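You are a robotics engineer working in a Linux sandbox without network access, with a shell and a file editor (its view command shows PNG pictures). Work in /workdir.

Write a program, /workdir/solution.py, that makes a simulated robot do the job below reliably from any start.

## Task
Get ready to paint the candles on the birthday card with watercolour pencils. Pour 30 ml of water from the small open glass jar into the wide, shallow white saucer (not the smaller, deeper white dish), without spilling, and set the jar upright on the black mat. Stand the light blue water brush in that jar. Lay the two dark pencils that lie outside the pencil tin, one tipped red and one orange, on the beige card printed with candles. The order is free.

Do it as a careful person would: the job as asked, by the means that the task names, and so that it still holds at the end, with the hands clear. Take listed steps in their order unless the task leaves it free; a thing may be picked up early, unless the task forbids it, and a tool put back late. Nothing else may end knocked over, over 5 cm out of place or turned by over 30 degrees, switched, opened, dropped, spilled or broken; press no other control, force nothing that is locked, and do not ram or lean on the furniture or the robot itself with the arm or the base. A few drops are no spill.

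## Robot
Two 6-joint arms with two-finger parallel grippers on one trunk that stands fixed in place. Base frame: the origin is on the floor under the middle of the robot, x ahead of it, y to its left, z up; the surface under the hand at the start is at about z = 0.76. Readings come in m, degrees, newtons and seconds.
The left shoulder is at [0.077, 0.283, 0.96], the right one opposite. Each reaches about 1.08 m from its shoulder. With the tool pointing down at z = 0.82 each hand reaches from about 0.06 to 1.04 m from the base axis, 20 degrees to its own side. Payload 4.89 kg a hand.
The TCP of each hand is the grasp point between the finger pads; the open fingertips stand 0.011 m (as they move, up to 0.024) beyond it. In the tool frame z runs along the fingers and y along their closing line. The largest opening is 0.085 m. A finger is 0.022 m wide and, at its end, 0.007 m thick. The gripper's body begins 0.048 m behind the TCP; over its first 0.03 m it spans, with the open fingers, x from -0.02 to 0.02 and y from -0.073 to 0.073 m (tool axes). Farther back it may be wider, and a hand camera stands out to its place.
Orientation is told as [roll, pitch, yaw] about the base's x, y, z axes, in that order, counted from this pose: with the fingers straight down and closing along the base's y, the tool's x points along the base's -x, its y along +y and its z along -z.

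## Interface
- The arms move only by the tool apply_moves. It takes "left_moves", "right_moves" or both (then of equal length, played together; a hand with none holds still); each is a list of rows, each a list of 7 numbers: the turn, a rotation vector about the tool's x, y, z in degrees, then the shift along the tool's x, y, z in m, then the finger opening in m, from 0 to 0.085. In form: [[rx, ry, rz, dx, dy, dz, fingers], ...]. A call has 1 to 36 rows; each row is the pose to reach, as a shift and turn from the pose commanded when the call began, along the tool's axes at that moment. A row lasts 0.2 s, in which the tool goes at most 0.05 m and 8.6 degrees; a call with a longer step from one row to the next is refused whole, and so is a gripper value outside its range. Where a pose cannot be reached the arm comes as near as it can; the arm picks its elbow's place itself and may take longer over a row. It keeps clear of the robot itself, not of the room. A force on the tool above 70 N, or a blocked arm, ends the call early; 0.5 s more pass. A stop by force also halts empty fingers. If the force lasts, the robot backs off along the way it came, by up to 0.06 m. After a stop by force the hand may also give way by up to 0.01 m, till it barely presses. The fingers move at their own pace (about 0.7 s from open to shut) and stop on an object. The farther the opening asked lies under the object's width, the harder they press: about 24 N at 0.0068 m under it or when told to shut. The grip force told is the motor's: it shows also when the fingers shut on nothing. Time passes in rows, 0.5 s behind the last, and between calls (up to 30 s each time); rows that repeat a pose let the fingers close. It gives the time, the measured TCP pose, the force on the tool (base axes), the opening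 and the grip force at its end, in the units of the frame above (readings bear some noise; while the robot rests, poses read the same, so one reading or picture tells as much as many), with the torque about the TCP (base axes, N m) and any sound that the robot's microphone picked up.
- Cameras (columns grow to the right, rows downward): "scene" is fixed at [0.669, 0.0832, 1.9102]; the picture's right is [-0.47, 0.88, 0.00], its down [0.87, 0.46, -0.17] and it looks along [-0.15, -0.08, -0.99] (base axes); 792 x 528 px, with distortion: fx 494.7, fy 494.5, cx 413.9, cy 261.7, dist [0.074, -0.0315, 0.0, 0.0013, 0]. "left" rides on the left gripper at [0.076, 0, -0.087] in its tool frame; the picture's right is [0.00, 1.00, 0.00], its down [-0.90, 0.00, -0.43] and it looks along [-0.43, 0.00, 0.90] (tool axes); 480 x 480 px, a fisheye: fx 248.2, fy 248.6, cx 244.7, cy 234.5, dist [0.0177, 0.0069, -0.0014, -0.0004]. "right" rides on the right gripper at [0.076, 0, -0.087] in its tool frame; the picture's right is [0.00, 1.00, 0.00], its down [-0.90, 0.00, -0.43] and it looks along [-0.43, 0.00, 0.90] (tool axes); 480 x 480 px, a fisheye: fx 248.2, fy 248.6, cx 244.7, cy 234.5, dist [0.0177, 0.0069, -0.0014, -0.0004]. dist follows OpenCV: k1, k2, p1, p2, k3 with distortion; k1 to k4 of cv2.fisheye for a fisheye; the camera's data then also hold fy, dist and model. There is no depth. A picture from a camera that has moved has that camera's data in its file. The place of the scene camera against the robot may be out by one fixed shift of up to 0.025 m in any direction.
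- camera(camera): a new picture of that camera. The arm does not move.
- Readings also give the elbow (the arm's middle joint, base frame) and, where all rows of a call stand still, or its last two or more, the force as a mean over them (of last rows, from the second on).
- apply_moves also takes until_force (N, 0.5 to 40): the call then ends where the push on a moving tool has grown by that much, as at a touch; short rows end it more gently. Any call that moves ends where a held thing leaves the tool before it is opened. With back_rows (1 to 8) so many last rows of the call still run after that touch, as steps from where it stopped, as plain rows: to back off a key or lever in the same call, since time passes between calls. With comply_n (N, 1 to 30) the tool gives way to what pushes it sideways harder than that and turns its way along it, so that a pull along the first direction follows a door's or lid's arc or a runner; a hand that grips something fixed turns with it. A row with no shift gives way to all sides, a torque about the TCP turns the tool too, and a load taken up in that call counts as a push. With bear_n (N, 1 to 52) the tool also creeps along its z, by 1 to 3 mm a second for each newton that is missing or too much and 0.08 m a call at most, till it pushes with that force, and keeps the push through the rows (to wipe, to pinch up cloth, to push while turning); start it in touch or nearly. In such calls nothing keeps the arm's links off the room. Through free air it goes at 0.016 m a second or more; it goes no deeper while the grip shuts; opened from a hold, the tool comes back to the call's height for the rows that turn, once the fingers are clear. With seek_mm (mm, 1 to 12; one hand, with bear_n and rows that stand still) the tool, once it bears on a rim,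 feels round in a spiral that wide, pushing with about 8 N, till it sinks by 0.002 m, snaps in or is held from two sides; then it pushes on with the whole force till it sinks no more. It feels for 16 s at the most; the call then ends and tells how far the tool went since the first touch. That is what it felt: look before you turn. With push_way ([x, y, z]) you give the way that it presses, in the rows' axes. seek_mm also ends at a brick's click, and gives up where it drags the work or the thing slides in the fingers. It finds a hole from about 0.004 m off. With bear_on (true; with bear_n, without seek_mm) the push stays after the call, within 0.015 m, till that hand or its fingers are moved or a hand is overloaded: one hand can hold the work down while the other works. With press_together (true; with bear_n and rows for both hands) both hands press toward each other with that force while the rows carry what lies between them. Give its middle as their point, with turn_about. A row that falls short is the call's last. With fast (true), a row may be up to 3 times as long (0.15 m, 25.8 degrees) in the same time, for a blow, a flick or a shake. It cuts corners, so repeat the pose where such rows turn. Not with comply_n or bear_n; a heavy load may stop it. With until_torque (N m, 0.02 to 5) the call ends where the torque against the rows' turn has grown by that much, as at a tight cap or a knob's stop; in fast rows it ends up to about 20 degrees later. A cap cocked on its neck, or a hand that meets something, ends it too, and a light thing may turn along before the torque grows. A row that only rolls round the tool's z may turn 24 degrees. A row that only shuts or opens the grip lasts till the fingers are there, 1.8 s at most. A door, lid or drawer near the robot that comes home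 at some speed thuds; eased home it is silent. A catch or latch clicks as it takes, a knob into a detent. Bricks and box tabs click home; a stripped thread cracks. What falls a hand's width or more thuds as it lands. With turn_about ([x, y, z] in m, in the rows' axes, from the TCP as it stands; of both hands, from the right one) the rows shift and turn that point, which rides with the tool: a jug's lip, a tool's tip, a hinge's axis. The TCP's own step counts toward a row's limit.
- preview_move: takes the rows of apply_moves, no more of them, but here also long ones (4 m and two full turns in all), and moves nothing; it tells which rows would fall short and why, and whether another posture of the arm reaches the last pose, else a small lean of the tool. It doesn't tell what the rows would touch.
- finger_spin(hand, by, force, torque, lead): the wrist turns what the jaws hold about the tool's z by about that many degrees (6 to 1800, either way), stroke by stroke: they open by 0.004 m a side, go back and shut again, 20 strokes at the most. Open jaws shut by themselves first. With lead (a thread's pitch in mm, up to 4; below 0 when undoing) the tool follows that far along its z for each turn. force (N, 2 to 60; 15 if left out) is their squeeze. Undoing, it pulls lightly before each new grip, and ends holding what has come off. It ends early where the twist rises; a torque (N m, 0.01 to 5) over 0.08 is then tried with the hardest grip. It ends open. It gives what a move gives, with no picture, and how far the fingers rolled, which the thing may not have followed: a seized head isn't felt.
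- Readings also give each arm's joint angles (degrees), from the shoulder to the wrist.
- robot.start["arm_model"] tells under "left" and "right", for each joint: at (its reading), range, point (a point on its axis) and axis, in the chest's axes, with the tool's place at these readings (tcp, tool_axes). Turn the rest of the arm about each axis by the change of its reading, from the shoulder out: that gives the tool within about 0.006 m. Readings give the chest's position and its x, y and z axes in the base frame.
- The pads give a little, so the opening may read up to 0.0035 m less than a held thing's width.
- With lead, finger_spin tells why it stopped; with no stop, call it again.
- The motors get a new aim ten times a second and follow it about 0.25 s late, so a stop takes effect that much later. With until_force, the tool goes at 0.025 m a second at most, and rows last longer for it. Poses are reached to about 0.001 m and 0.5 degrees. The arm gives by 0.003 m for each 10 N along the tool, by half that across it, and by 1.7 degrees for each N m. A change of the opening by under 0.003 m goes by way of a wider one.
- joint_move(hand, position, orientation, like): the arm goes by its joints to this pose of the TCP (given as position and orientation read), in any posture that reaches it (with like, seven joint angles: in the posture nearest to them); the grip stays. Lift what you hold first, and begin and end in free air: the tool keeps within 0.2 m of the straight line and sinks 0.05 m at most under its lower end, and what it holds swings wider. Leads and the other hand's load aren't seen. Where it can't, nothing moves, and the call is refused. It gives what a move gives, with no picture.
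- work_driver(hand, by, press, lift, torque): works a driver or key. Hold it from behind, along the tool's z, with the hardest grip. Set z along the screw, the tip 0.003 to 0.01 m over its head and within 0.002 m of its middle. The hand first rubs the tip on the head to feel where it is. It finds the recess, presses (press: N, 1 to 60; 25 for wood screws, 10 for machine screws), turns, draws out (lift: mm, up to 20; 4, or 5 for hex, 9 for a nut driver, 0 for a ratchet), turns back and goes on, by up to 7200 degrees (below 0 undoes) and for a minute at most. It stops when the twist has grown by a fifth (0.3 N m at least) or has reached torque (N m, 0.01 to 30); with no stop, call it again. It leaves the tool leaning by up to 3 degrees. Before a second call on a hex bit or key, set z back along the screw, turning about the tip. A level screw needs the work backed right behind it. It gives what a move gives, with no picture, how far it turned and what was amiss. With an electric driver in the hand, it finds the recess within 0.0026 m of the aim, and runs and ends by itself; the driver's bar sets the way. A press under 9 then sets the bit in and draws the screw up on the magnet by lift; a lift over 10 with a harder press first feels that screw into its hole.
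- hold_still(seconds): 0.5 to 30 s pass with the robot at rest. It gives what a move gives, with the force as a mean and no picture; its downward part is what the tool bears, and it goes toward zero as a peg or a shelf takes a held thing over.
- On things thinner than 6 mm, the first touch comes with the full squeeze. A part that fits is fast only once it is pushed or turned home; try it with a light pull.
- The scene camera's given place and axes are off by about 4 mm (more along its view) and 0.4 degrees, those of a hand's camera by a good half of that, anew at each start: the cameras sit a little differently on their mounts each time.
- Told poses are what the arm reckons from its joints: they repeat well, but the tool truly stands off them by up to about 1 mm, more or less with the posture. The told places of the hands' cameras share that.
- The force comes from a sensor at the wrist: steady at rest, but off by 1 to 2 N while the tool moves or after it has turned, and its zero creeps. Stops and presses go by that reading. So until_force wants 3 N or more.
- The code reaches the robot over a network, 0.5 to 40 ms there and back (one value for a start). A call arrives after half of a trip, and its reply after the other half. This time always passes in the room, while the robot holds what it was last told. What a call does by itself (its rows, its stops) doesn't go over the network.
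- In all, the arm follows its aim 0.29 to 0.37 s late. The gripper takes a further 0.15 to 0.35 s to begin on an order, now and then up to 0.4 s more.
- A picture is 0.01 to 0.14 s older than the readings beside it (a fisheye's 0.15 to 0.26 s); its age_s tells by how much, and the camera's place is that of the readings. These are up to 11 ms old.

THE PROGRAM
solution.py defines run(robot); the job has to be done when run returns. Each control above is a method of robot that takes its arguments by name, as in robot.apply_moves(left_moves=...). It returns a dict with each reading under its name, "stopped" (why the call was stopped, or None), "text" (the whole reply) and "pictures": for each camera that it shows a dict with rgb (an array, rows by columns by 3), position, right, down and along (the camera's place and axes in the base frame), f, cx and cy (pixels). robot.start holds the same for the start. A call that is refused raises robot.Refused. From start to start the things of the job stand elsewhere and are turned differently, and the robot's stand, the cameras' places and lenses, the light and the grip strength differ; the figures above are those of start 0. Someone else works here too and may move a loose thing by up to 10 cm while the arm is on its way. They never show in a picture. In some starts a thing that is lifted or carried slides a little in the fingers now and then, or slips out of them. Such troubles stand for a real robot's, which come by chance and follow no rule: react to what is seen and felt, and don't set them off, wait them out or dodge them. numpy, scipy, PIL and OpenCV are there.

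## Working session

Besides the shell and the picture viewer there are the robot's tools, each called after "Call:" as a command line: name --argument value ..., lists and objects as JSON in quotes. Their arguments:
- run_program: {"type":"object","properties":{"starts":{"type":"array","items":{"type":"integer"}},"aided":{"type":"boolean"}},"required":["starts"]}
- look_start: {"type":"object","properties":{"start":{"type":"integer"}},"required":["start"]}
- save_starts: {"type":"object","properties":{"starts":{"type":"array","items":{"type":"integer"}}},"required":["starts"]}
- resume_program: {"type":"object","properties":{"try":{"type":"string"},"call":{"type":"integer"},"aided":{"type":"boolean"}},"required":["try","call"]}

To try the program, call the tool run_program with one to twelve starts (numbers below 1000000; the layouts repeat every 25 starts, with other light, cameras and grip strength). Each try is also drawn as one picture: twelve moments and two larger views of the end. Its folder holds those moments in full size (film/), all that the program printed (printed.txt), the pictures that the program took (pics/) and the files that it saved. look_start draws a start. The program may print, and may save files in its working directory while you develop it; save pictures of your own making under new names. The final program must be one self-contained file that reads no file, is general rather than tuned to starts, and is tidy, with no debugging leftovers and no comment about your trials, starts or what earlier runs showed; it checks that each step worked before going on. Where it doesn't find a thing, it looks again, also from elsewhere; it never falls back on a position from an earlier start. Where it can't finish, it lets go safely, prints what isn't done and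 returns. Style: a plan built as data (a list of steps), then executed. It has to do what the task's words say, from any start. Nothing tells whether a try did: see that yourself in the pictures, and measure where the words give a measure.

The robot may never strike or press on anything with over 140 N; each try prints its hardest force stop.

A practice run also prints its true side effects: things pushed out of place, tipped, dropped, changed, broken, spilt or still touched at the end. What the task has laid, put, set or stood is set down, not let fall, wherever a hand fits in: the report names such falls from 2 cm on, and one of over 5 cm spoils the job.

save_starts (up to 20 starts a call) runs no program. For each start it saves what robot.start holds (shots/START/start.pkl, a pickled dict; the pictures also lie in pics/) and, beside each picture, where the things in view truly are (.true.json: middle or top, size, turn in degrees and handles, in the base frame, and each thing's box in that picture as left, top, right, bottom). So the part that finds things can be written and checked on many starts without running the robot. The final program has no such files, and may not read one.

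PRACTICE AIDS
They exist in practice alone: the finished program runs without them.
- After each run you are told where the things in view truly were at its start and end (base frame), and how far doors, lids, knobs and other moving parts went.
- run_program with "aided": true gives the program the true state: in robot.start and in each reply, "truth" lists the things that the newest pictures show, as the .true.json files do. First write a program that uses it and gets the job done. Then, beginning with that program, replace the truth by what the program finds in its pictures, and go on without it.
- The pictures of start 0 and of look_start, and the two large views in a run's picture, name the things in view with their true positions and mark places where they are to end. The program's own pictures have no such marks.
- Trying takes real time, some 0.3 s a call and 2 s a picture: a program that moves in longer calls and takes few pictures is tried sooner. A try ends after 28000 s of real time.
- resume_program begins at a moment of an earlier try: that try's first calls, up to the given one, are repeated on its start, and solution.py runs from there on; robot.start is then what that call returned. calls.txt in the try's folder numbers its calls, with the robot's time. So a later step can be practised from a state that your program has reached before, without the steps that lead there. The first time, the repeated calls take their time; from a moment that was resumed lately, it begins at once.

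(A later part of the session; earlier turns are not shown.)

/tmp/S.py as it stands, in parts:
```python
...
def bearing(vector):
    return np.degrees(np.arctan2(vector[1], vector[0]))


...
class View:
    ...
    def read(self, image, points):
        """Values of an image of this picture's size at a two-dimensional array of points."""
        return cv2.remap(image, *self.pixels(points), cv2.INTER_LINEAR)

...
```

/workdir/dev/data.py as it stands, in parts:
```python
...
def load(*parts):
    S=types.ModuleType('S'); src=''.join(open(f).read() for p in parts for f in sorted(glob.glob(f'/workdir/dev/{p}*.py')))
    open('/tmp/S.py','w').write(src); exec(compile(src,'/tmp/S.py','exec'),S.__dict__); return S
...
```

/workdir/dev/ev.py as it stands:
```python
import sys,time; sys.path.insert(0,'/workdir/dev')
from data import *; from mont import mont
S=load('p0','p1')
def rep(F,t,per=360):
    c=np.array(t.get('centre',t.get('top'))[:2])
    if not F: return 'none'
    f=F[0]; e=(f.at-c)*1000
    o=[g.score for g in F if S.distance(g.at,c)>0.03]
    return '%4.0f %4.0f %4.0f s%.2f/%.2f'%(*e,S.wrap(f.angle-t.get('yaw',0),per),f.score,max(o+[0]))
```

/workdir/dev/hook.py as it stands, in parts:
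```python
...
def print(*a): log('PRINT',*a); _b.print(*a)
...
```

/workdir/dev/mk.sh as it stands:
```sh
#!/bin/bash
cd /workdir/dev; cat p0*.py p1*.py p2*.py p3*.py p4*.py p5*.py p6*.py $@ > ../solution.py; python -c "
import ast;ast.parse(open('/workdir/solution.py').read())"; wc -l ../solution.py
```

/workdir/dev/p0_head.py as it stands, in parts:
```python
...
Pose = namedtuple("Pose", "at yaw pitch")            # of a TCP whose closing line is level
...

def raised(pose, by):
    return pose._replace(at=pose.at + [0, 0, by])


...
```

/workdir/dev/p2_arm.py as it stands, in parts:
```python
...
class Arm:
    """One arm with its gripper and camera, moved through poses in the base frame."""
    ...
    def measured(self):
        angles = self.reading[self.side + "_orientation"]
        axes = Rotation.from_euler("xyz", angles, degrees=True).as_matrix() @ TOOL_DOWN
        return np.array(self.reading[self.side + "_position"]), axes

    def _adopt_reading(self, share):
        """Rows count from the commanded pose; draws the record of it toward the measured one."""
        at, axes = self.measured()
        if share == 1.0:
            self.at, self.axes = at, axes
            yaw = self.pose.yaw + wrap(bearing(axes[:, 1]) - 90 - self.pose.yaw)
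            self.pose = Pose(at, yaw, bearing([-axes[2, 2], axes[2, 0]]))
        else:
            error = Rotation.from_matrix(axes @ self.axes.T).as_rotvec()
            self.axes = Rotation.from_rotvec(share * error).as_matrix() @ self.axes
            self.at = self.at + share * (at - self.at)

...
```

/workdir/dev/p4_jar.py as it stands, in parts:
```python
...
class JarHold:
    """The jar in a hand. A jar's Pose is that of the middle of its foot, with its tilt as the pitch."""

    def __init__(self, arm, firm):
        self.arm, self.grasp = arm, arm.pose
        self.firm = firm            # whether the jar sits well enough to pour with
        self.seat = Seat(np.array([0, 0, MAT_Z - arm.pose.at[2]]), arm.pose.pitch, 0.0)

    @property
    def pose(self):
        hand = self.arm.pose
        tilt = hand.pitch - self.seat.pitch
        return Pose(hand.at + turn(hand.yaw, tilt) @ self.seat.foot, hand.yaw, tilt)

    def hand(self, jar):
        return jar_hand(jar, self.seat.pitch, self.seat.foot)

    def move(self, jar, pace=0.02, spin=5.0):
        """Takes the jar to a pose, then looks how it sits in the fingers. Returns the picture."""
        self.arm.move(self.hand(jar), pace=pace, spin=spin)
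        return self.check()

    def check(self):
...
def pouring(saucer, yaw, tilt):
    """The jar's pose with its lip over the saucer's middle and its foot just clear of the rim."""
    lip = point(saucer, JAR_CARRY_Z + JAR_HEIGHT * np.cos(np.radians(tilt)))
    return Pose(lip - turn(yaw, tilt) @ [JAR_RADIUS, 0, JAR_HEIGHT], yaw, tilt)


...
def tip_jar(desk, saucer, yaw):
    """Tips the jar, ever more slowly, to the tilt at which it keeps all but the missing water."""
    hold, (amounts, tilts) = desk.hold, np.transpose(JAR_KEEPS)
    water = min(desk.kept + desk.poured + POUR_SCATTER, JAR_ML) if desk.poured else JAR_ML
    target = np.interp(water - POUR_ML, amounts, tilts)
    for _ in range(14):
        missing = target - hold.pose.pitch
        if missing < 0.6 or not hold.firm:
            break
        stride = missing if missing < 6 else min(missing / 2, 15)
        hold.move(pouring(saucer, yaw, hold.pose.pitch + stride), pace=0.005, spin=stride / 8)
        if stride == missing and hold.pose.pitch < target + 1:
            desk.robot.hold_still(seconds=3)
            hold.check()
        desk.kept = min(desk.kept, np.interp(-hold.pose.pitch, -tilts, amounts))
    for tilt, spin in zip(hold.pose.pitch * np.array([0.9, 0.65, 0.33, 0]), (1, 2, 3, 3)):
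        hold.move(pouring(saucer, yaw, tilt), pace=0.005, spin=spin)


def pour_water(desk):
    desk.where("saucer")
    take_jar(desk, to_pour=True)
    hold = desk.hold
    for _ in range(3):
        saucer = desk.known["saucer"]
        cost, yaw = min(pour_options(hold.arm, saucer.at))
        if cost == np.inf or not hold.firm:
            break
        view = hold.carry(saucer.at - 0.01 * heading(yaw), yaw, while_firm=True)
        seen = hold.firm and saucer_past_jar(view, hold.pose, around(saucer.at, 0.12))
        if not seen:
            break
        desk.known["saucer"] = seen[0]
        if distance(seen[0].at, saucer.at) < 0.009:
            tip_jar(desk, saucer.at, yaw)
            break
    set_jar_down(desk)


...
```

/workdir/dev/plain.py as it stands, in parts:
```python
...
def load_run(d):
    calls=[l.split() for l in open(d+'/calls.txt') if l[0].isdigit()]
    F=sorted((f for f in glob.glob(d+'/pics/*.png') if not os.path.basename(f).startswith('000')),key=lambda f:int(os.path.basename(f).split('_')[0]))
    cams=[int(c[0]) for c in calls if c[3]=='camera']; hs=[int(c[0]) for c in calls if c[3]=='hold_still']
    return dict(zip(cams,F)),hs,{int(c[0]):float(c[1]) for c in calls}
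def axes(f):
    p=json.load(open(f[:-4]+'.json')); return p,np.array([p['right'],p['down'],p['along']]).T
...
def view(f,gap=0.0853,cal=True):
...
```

```bash
cd /workdir/dev; ./mk.sh; cat > t_see.py <<'E'
import pickle,cv2,numpy as np
O=pickle.load(open('/workdir/runs/040_start47/seq.pkl','rb'))
ims=[]
for t,p,tt,a,b,txt in O:
    print(t,round(p,1),tt, [l for l in txt.split('\n') if 'sound' in l.lower() or 'heard' in l.lower() or 'right_force' in l or 'right_wrist' in l])
    i=cv2.resize(np.ascontiguousarray(a['rgb'][200:420,130:360,::-1]),None,fx=1.6,fy=1.6,interpolation=cv2.INTER_CUBIC); cv2.putText(i,f'{t} {tt}',(5,20),0,0.7,(0,255,255),2); ims.append(i)
cv2.imwrite('/workdir/v/m.png',np.vstack([np.hstack(ims[i:i+5]) for i in range(0,20,5)]))
E
python t_see.py
```

```text
1391 ../solution.py
15 14.8 64.5 ['right_force: [-0.4, 0.0, -2.9]', 'right_wrist_torque: [0.02, -0.08, -0.01]']
30 29.8 67.5 ['right_force: [-1.1, 0.1, -2.4]', 'right_wrist_torque: [0.02, -0.13, 0.01]']
40 39.7 71.0 ['right_force: [-0.6, 0.4, -1.9]', 'right_wrist_torque: [-0.03, -0.07, 0.03]']
40 39.7 72.6 ['right_force: [-0.6, -0.1, -1.9]', 'right_wrist_torque: [0.03, -0.06, 0.02]']
40 39.7 77.1 ['right_force: [-0.7, 0.7, -1.6]', 'right_wrist_torque: [-0.08, -0.09, 0.05]']
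45 44.8 80.6 ['right_force: [-0.6, 0.5, -1.6]', 'right_wrist_torque: [-0.04, -0.08, 0.04]']
45 44.8 82.2 ['right_force: [-0.8, 0.4, -1.6]', 'right_wrist_torque: [-0.03, -0.11, 0.04]']
45 44.8 86.7 ['right_force: [-0.5, 0.5, -2.0]', 'right_wrist_torque: [-0.05, -0.04, 0.04]']
46 45.8 88.6 ['right_force: [-1.5, 0.9, -1.4]', 'right_wrist_torque: [-0.11, -0.21, 0.07]']
46 45.8 90.1 ['right_force: [-1.4, 0.9, -1.9]', 'right_wrist_torque: [-0.12, -0.17, 0.07]']
46 45.8 94.7 ['right_force: [-1.6, 1.1, -1.5]', 'right_wrist_torque: [-0.13, -0.22, 0.08]']
47 46.8 96.5 ['right_force: [-0.7, 0.6, -2.1]', 'right_wrist_torque: [-0.07, -0.08, 0.06]']
47 46.8 98.1 ['right_force: [-0.6, 0.8, -1.7]', 'right_wrist_torque: [-0.09, -0.08, 0.08]']
47 46.8 102.6 ['right_force: [-0.5, 0.7, -2.6]', 'right_wrist_torque: [-0.09, -0.01, 0.06]']
48 47.9 104.5 ['right_force: [-0.7, -0.2, -1.7]', 'right_wrist_torque: [0.05, -0.07, 0.01]']
48 47.9 106.1 ['right_force: [-1.0, 0.6, -1.8]', 'right_wrist_torque: [-0.05, -0.11, 0.06]']
48 47.9 110.6 ['right_force: [-0.9, 0.0, -1.6]', 'right_wrist_torque: [0.01, -0.1, 0.03]']
49 48.9 112.5 ['right_force: [-0.3, 0.8, -1.9]', 'right_wrist_torque: [-0.08, -0.02, 0.06]']
49 48.9 114.0 ['right_force: [-0.4, 0.5, -2.2]', 'right_wrist_torque: [-0.05, 0.0, 0.05]']
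49 48.9 118.6 ['right_force: [-0.8, 0.3, -1.8]', 'right_wrist_torque: [-0.01, -0.08, 0.03]']
50 50.0 120.5 ['right_force: [-1.2, 1.2, -1.9]', 'right_wrist_torque: [-0.14, -0.12, 0.1]']
50 50.0 122.0 ['right_force: [-0.9, 1.4, -1.4]', 'right_wrist_torque: [-0.17, -0.12, 0.12]']
50 50.0 126.5 ['right_force: [-0.6, 1.2, -1.3]', 'right_wrist_torque: [-0.14, -0.07, 0.1]']
51 51.0 128.4 ['right_force: [-1.2, 0.9, -1.8]', 'right_wrist_torque: [-0.1, -0.14, 0.09]']
51 51.0 129.9 ['right_force: [-1.0, 1.0, -1.6]', 'right_wrist_torque: [-0.11, -0.12, 0.09]']
51 51.0 134.5 ['right_force: [-0.8, 0.8, -1.1]', 'right_wrist_torque: [-0.08, -0.12, 0.08]']
52 51.9 136.4 ['right_force: [-1.1, 0.7, -2.0]', 'right_wrist_torque: [-0.07, -0.1, 0.08]']
52 51.9 137.9 ['right_force: [-1.2, 0.8, -2.2]', 'right_wrist_torque: [-0.07, -0.09, 0.08]']
52 51.9 142.5 ['right_force: [-1.7, 0.6, -2.3]', 'right_wrist_torque: [-0.05, -0.15, 0.07]']
```

View /workdir/v/m.png

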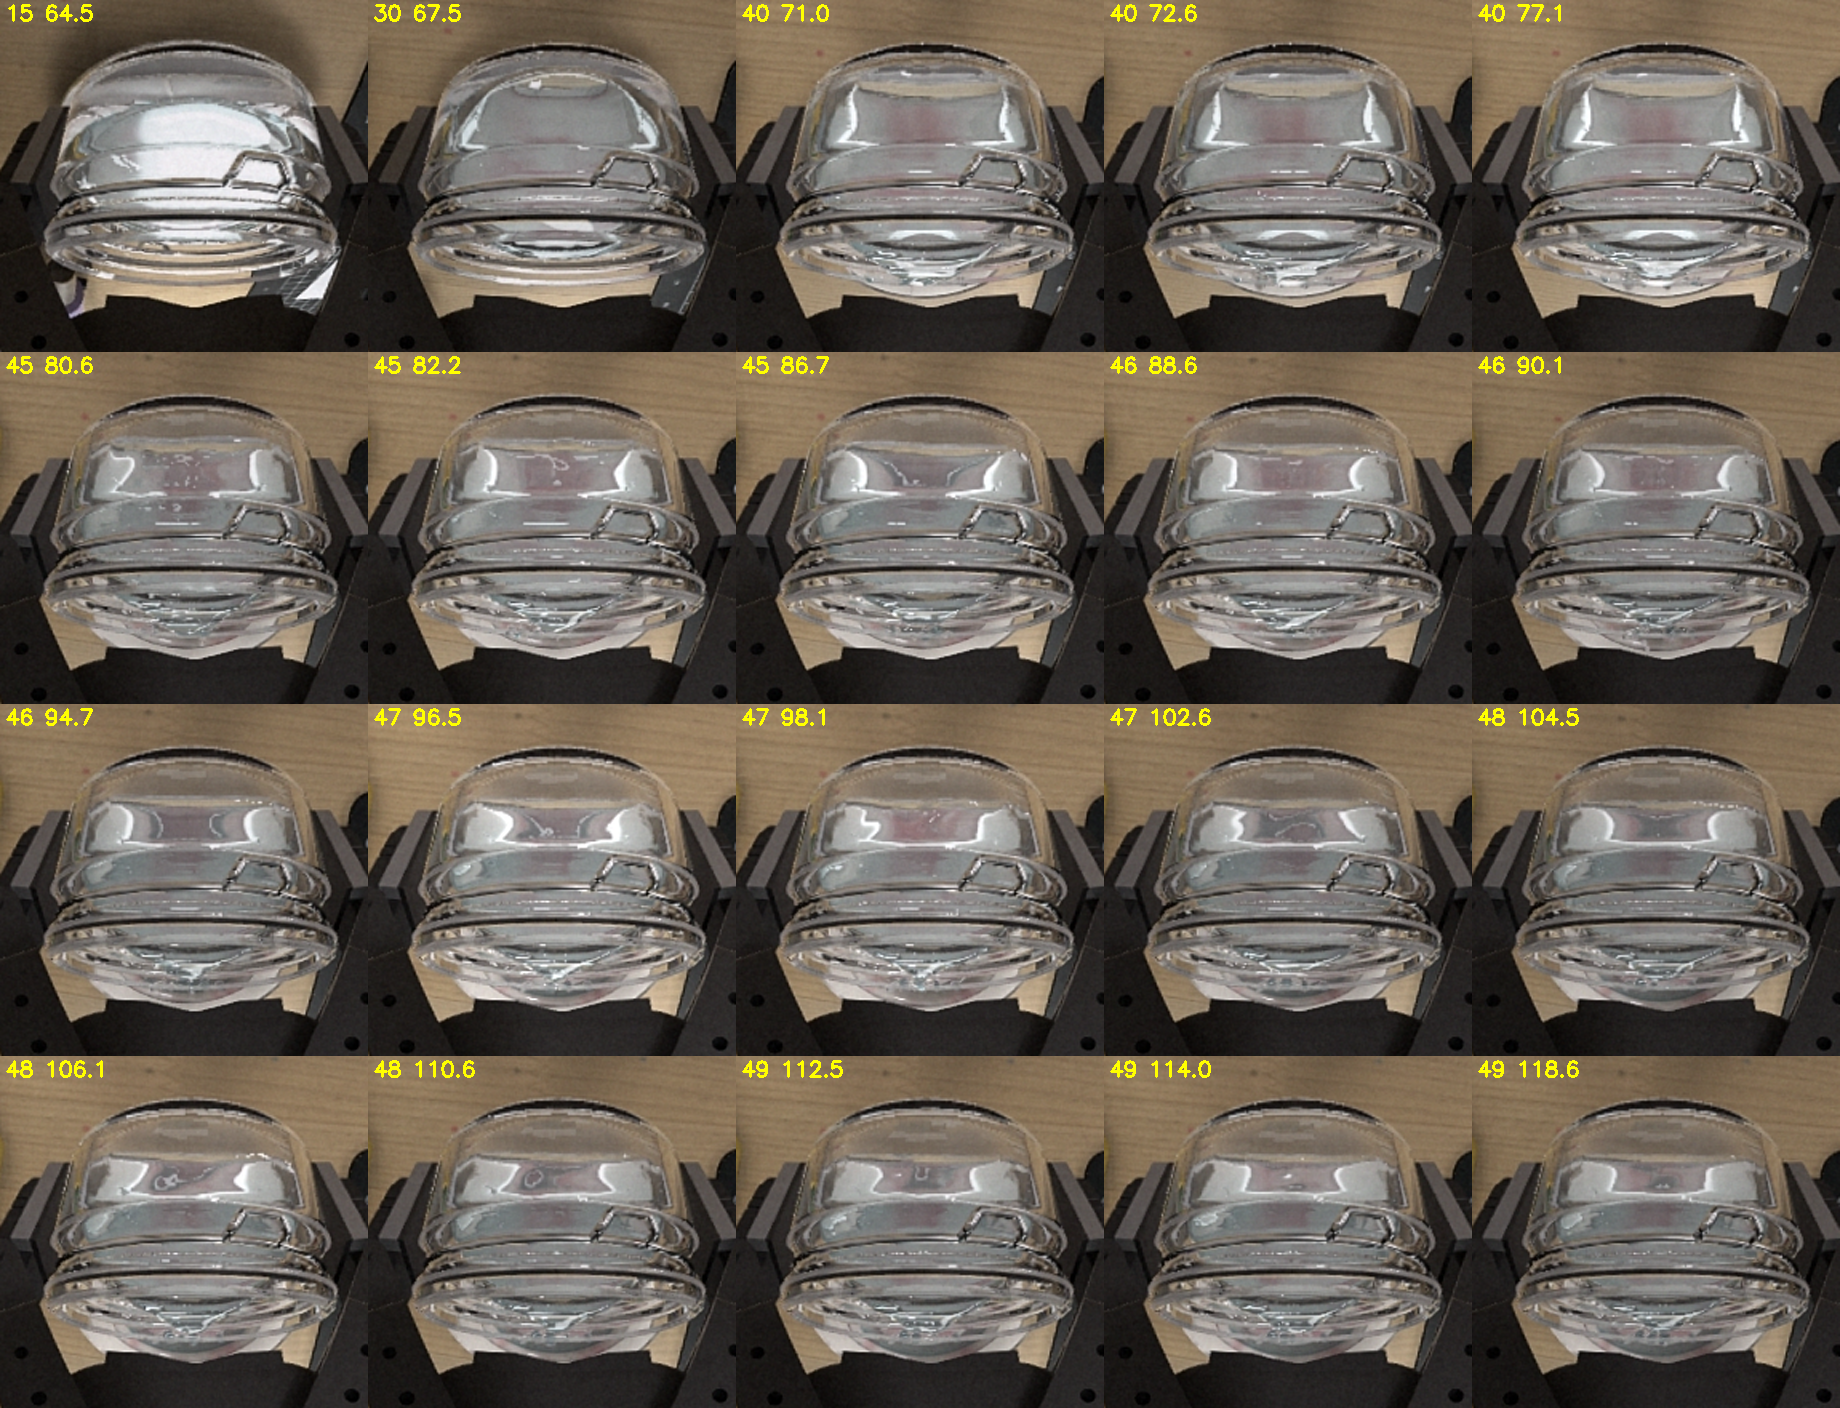

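```bash
cd /workdir/dev; cat > dump.py <<'E'


def run(robot):
    side='right' if robot.start['right_finger_gap']<0.08 else 'left'
    a=Arm(robot,side); a.opening=0.0; out=[a.pose.pitch+25]; p0=a.pose
    a._adopt_reading=lambda share:None
    def go(t,spin):
        a.move(p0._replace(pitch=t-25,at=p0.at+[0,0,max(0,44-t)*0.0002]),pace=0.005,spin=spin); out.append(a.reading[side+'_orientation'][1]+25)
    for t,spin in ((47,0.3),(48.7,0.2),(49.7,0.12)): go(t,spin)
    robot.hold_still(seconds=3)
    for t,spin in ((48.7,0.12),(45,0.3),(30,1),(0,3)): go(t,spin)
    print(np.round(out,1))
    a.move(a.pose._replace(at=np.array([0.45,0.0,0.92]))); a.move(a.pose._replace(pitch=85),spin=3); robot.hold_still(seconds=6)
E
./mk.sh dump.py; cat > t_see.py <<'E'
from plain import *
for s in (12012,13013,14014,15015):
    d=f'/workdir/runs/042_start{s}'; F,hs,T=load_run(d); h=hs[0]; print(s)
    for n in sorted(F):
        if h-13<=n<=h+9:
            v=view(F[n],cal=False); Q=v.tool_axes
            print(n-h,T[n],np.round(v.tcp*1000,1),'yaw %.1f tilt %.1f roll %.1f'%(S.bearing(Q[:,1])-90,S.bearing([-Q[2,2],Q[2,0]])+25,np.degrees(np.arcsin(Q[2,1]))))
E
python t_see.py
```

```text
1404 ../solution.py
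12012
-13 68.1 [ 649.6 -219.1  806.3] yaw 5.5 tilt -0.1 roll -0.3
-11 69.8 [ 613.4 -240.4  806.7] yaw 4.7 tilt -0.1 roll 0.2
-9 73.4 [ 580.8 -242.3  814.9] yaw 4.7 tilt 15.0 roll -0.2
-7 76.9 [ 577.2 -243.6  821.5] yaw 4.5 tilt 29.7 roll 0.2
-5 80.4 [ 576.5 -243.   824.6] yaw 4.4 tilt 40.0 roll 0.0
-3 83.9 [ 575.5 -243.2  826. ] yaw 4.4 tilt 44.9 roll 0.2
-1 87.4 [ 575.8 -243.2  826.4] yaw 4.4 tilt 50.3 roll 0.2
1 91.1 [ 575.9 -243.2  826.6] yaw 4.4 tilt 50.3 roll 0.2
3 93.7 [ 575.1 -243.3  825.7] yaw 4.7 tilt 45.3 roll 0.2
5 96.6 [ 575.7 -243.1  822. ] yaw 4.7 tilt 32.7 roll 0.0
7 99.3 [ 579.  -242.8  815.3] yaw 4.6 tilt 16.8 roll -0.1
9 102.0 [ 586.1 -242.6  806. ] yaw 4.6 tilt 0.8 roll 0.0
13013
-13 62.0 [ 746.3 -264.6  805.8] yaw 1.2 tilt -0.1 roll 0.4
-11 63.7 [ 714.4 -289.1  806.3] yaw -0.3 tilt 0.4 roll 0.3
-9 67.1 [ 680.3 -288.4  814.3] yaw -0.3 tilt 14.9 roll 0.0
-7 70.6 [ 677.2 -288.3  821.3] yaw -0.3 tilt 29.8 roll 0.2
-5 74.1 [ 677.  -288.4  824.9] yaw -0.3 tilt 39.9 roll 0.3
-3 77.5 [ 675.1 -288.8  825. ] yaw -0.3 tilt 44.9 roll 0.0
-1 81.0 [ 675.7 -288.8  826.1] yaw -0.3 tilt 50.0 roll 0.1
1 84.6 [ 675.9 -288.8  826.2] yaw -0.3 tilt 50.0 roll 0.1
3 87.0 [ 674.9 -288.9  825.8] yaw -0.3 tilt 45.2 roll 0.1
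5 89.9 [ 675.5 -288.4  821.9] yaw -0.3 tilt 32.8 roll -0.0
7 92.6 [ 679.3 -288.1  814.5] yaw -0.3 tilt 16.8 roll 0.0
9 95.2 [ 686.3 -288.   804.5] yaw -0.3 tilt 0.3 roll 0.3
14014
-13 67.4 [ 661.5 -216.3  805.8] yaw 5.9 tilt 0.1 roll 0.0
-11 69.0 [ 626.3 -240.9  805.9] yaw 4.4 tilt -0.0 roll 0.0
-9 72.5 [ 593.3 -242.9  815.3] yaw 4.4 tilt 15.1 roll -0.2
-7 76.0 [ 590.3 -243.5  821.3] yaw 4.4 tilt 30.1 roll -0.1
-5 79.4 [ 589.7 -243.3  824.7] yaw 4.4 tilt 39.9 roll 0.1
-3 82.8 [ 589.6 -243.8  825.3] yaw 4.4 tilt 44.8 roll 0.1
-1 86.3 [ 589.9 -243.7  826.2] yaw 4.4 tilt 49.5 roll -0.0
1 90.0 [ 590.  -243.7  826.2] yaw 4.4 tilt 49.5 roll -0.0
3 92.5 [ 589.4 -244.1  826. ] yaw 4.3 tilt 44.8 roll -0.4
5 95.3 [ 590.  -243.2  822.7] yaw 4.3 tilt 32.5 roll -0.2
7 98.0 [ 593.  -244.   815.2] yaw 4.7 tilt 16.4 roll 0.0
9 100.6 [ 599.4 -243.2  806.1] yaw 4.7 tilt 0.1 roll -0.2
15015
-13 60.9 [ 748.4 -267.4  806.6] yaw 0.8 tilt 0.0 roll -0.2
-11 62.5 [ 713.5 -290.2  806.8] yaw -0.3 tilt -0.1 roll -0.2
-9 66.0 [ 680.1 -290.3  815.2] yaw -0.7 tilt 14.9 roll 0.1
-7 69.4 [ 677.4 -291.   821.8] yaw -0.7 tilt 29.7 roll 0.1
-5 72.8 [ 676.6 -290.4  825. ] yaw -0.3 tilt 39.9 roll 0.2
-3 76.2 [ 676.6 -290.2  825.7] yaw -0.3 tilt 45.0 roll 0.2
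-1 79.5 [ 677.3 -290.4  826.8] yaw -0.4 tilt 49.6 roll 0.0
1 83.2 [ 677.3 -290.4  826.8] yaw -0.3 tilt 49.6 roll -0.0
3 85.6 [ 675.4 -290.3  827. ] yaw -0.3 tilt 44.9 roll -0.1
5 88.4 [ 674.9 -290.6  822.9] yaw -0.4 tilt 32.3 roll 0.1
7 91.0 [ 678.7 -290.5  816.1] yaw -0.4 tilt 16.9 roll -0.1
9 93.6 [ 685.8 -290.5  805.9] yaw -0.4 tilt 0.5 roll 0.1
```

Call:
resume_program --try "042_start12012" --call 53

```text
start 12012: the program ran to its end; ended at 137 s after 12 calls; force stops 0; side effects: water jar tipped; spilled 39 ml or g; water jar is still touched; something was spilt; picture: runs/045_start12012/film.png
truly, at the start (base frame, m): water jar middle [0.976, -0.027, 0.788], turned 79.0 degrees; mixing saucer middle [0.625, -0.24, 0.768], turned -90.0 degrees; craft mat top [0.788, 0.187, 0.762], turned -90.0 degrees; water brush middle [0.662, 0.123, 0.769], turned -82.0 degrees; scarlet pencil middle [0.455, 0.367, 0.763], turned 16.0 degrees; birthday card middle [0.8, 0.135, 0.763], its own corners [[0.681, 0.184, 0.763], [0.707, 0.046, 0.763], [0.919, 0.086, 0.763], [0.893, 0.223, 0.763]], 100% lying open; orange pencil middle [0.46, 0.089, 0.763], turned 82.0 degrees; brush cap middle [0.6, -0.107, 0.768], turned 10.0 degrees; lemon pencil middle [0.688, 0.414, 0.769], turned -119.0 degrees; yellow pencil middle [0.695, 0.41, 0.769], turned -119.0 degrees; cherry pencil middle [0.717, 0.397, 0.769], turned -119.0 degrees; magenta pencil middle [0.724, 0.393, 0.769], turned -119.0 degrees; crimson pencil middle [0.731, 0.39, 0.769], turned -119.0 degrees; violet pencil middle [0.738, 0.385, 0.769], turned -119.0 degrees; indigo pencil middle [0.745, 0.381, 0.769], turned -119.0 degrees; cobalt pencil middle [0.754, 0.379, 0.769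], turned -119.0 degrees
truly, at the end (base frame, m): water jar middle [0.452, 0.0, 0.917], turned 105.0 degrees; mixing saucer middle [0.625, -0.24, 0.768], turned -90.0 degrees; craft mat top [0.788, 0.187, 0.762], turned -90.0 degrees; water brush middle [0.662, 0.123, 0.769], turned -82.0 degrees; scarlet pencil middle [0.455, 0.367, 0.763], turned 16.0 degrees; birthday card middle [0.8, 0.135, 0.763], its own corners [[0.681, 0.184, 0.763], [0.707, 0.046, 0.763], [0.919, 0.086, 0.763], [0.893, 0.223, 0.763]], 100% lying open; orange pencil middle [0.46, 0.089, 0.763], turned 82.0 degrees; brush cap middle [0.6, -0.107, 0.768], turned 10.0 degrees; scrap paper middle [0.741, -0.042, 0.763], its own corners [[0.64, 0.038, 0.763], [0.627, -0.102, 0.763], [0.843, -0.121, 0.763], [0.855, 0.018, 0.763]], 100% lying open; craft mat middle [0.789, 0.187, 0.761], turned -90.0 degrees; sponge middle [0.61, -0.37, 0.776]; lemon pencil middle [0.688, 0.414, 0.769], turned -119.0 degrees; pencil tin lid middle [0.675, 0.665, 0.763], turned -86.0 degrees; yellow pencil middle [0.695, 0.41, 0.769], turned -119.0 degrees
truly, parts that move: small spray bottle trigger turns from 0 (shut) to 20 (open) degrees: -0 at the start, -0 to -0 on the way, -0 at the end; heat tool switch slides from 0 (shut) to 12 (open) mm: 0 at the start, 0 to 0 on the way, 0 at the end
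[44.9 47.1 49.  49.7 49.  45.3 30.3  0.1]
```

```bash
cd /workdir/dev; cp p4_jar.py old/p4_042.py; python - <<'E'
import re
s=open('p4_jar.py').read()
a=s.index('    for _ in range(14):\n        missing'); b=s.index('\n\ndef pour_water')
new='''    for _ in range(18):
        missing = target - hold.tilt
        if missing < 0.3 or not hold.firm:
            break
        stride = missing if missing < 1.5 else min(missing / 2, 15)
        hold.move(pouring(saucer, yaw, hold.pose.pitch + stride), pace=0.005, spin=max(stride / 8, 0.25))
        if target - 0.3 < hold.tilt < target + 1:
            desk.robot.hold_still(seconds=2)
            hold.check()
        desk.kept = min(desk.kept, np.interp(-hold.tilt, -tilts, amounts))
    for tilt, spin in zip(hold.pose.pitch * np.array([0.975, 0.9, 0.65, 0.33, 0]), (0.35, 1, 2, 3, 3)):
        hold.move(pouring(saucer, yaw, tilt), pace=0.005, spin=spin)
'''
s=s[:a]+new+s[b:]
s=s.replace('''    def hand(self, jar):
''','''    @property
    def tilt(self):
        """By the hand's measured pitch, which may differ a little from the commanded one."""
        return pitch_of(self.arm.measured()[1]) - self.seat.pitch

    def hand(self, jar):
''')
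open('p4_jar.py','w').write(s)
s=open('p2_arm.py').read()
s=s.replace('Pose(at, yaw, bearing([-axes[2, 2], axes[2, 0]]))','Pose(at, yaw, pitch_of(axes))'); open('p2_arm.py','w').write(s)
s=open('p0_head.py').read()
s=s.replace('def raised(pose, by):','def pitch_of(tool_axes):\n    return bearing([-tool_axes[2, 2], tool_axes[2, 0]])\n\n\ndef raised(pose, by):'); open('p0_head.py','w').write(s)
E
cat > dump.py <<'E'


class _End(Exception): pass
_tip=tip_jar; _chk=JarHold.check; _init=JarHold.__init__; _OUT=[]
def _c(self):
    v=_chk(self); _OUT.append((round(self.tilt,1),round(self.seat.pitch,1),self.arm.reading['t'])); return v
def _i(self,arm,firm):
    _init(self,arm,firm); self.p0=pitch_of(arm.measured()[1])
JarHold.check=_c; JarHold.__init__=_i
def tip_jar(desk,saucer,yaw):
    _OUT.clear(); _tip(desk,saucer,yaw); a=desk.hold.arm
    print('grip pitch %.1f'%desk.hold.p0,[float(o[0]) for o in _OUT],set(float(o[1]) for o in _OUT),round(_OUT[-1][2]-_OUT[0][2]),desk.hold.firm)
    a.move(raised(a.pose,0.1),pace=0.02)
    a.move(a.pose._replace(at=np.array([0.5,0.35*a.sign,0.92])),pace=0.03); a.move(a.pose._replace(pitch=85),spin=3); desk.robot.hold_still(seconds=6)
    raise _End
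_run=run
def run(robot):
    try: _run(robot)
    except _End: pass
E
./mk.sh dump.py
```

```text
1419 ../solution.py
```

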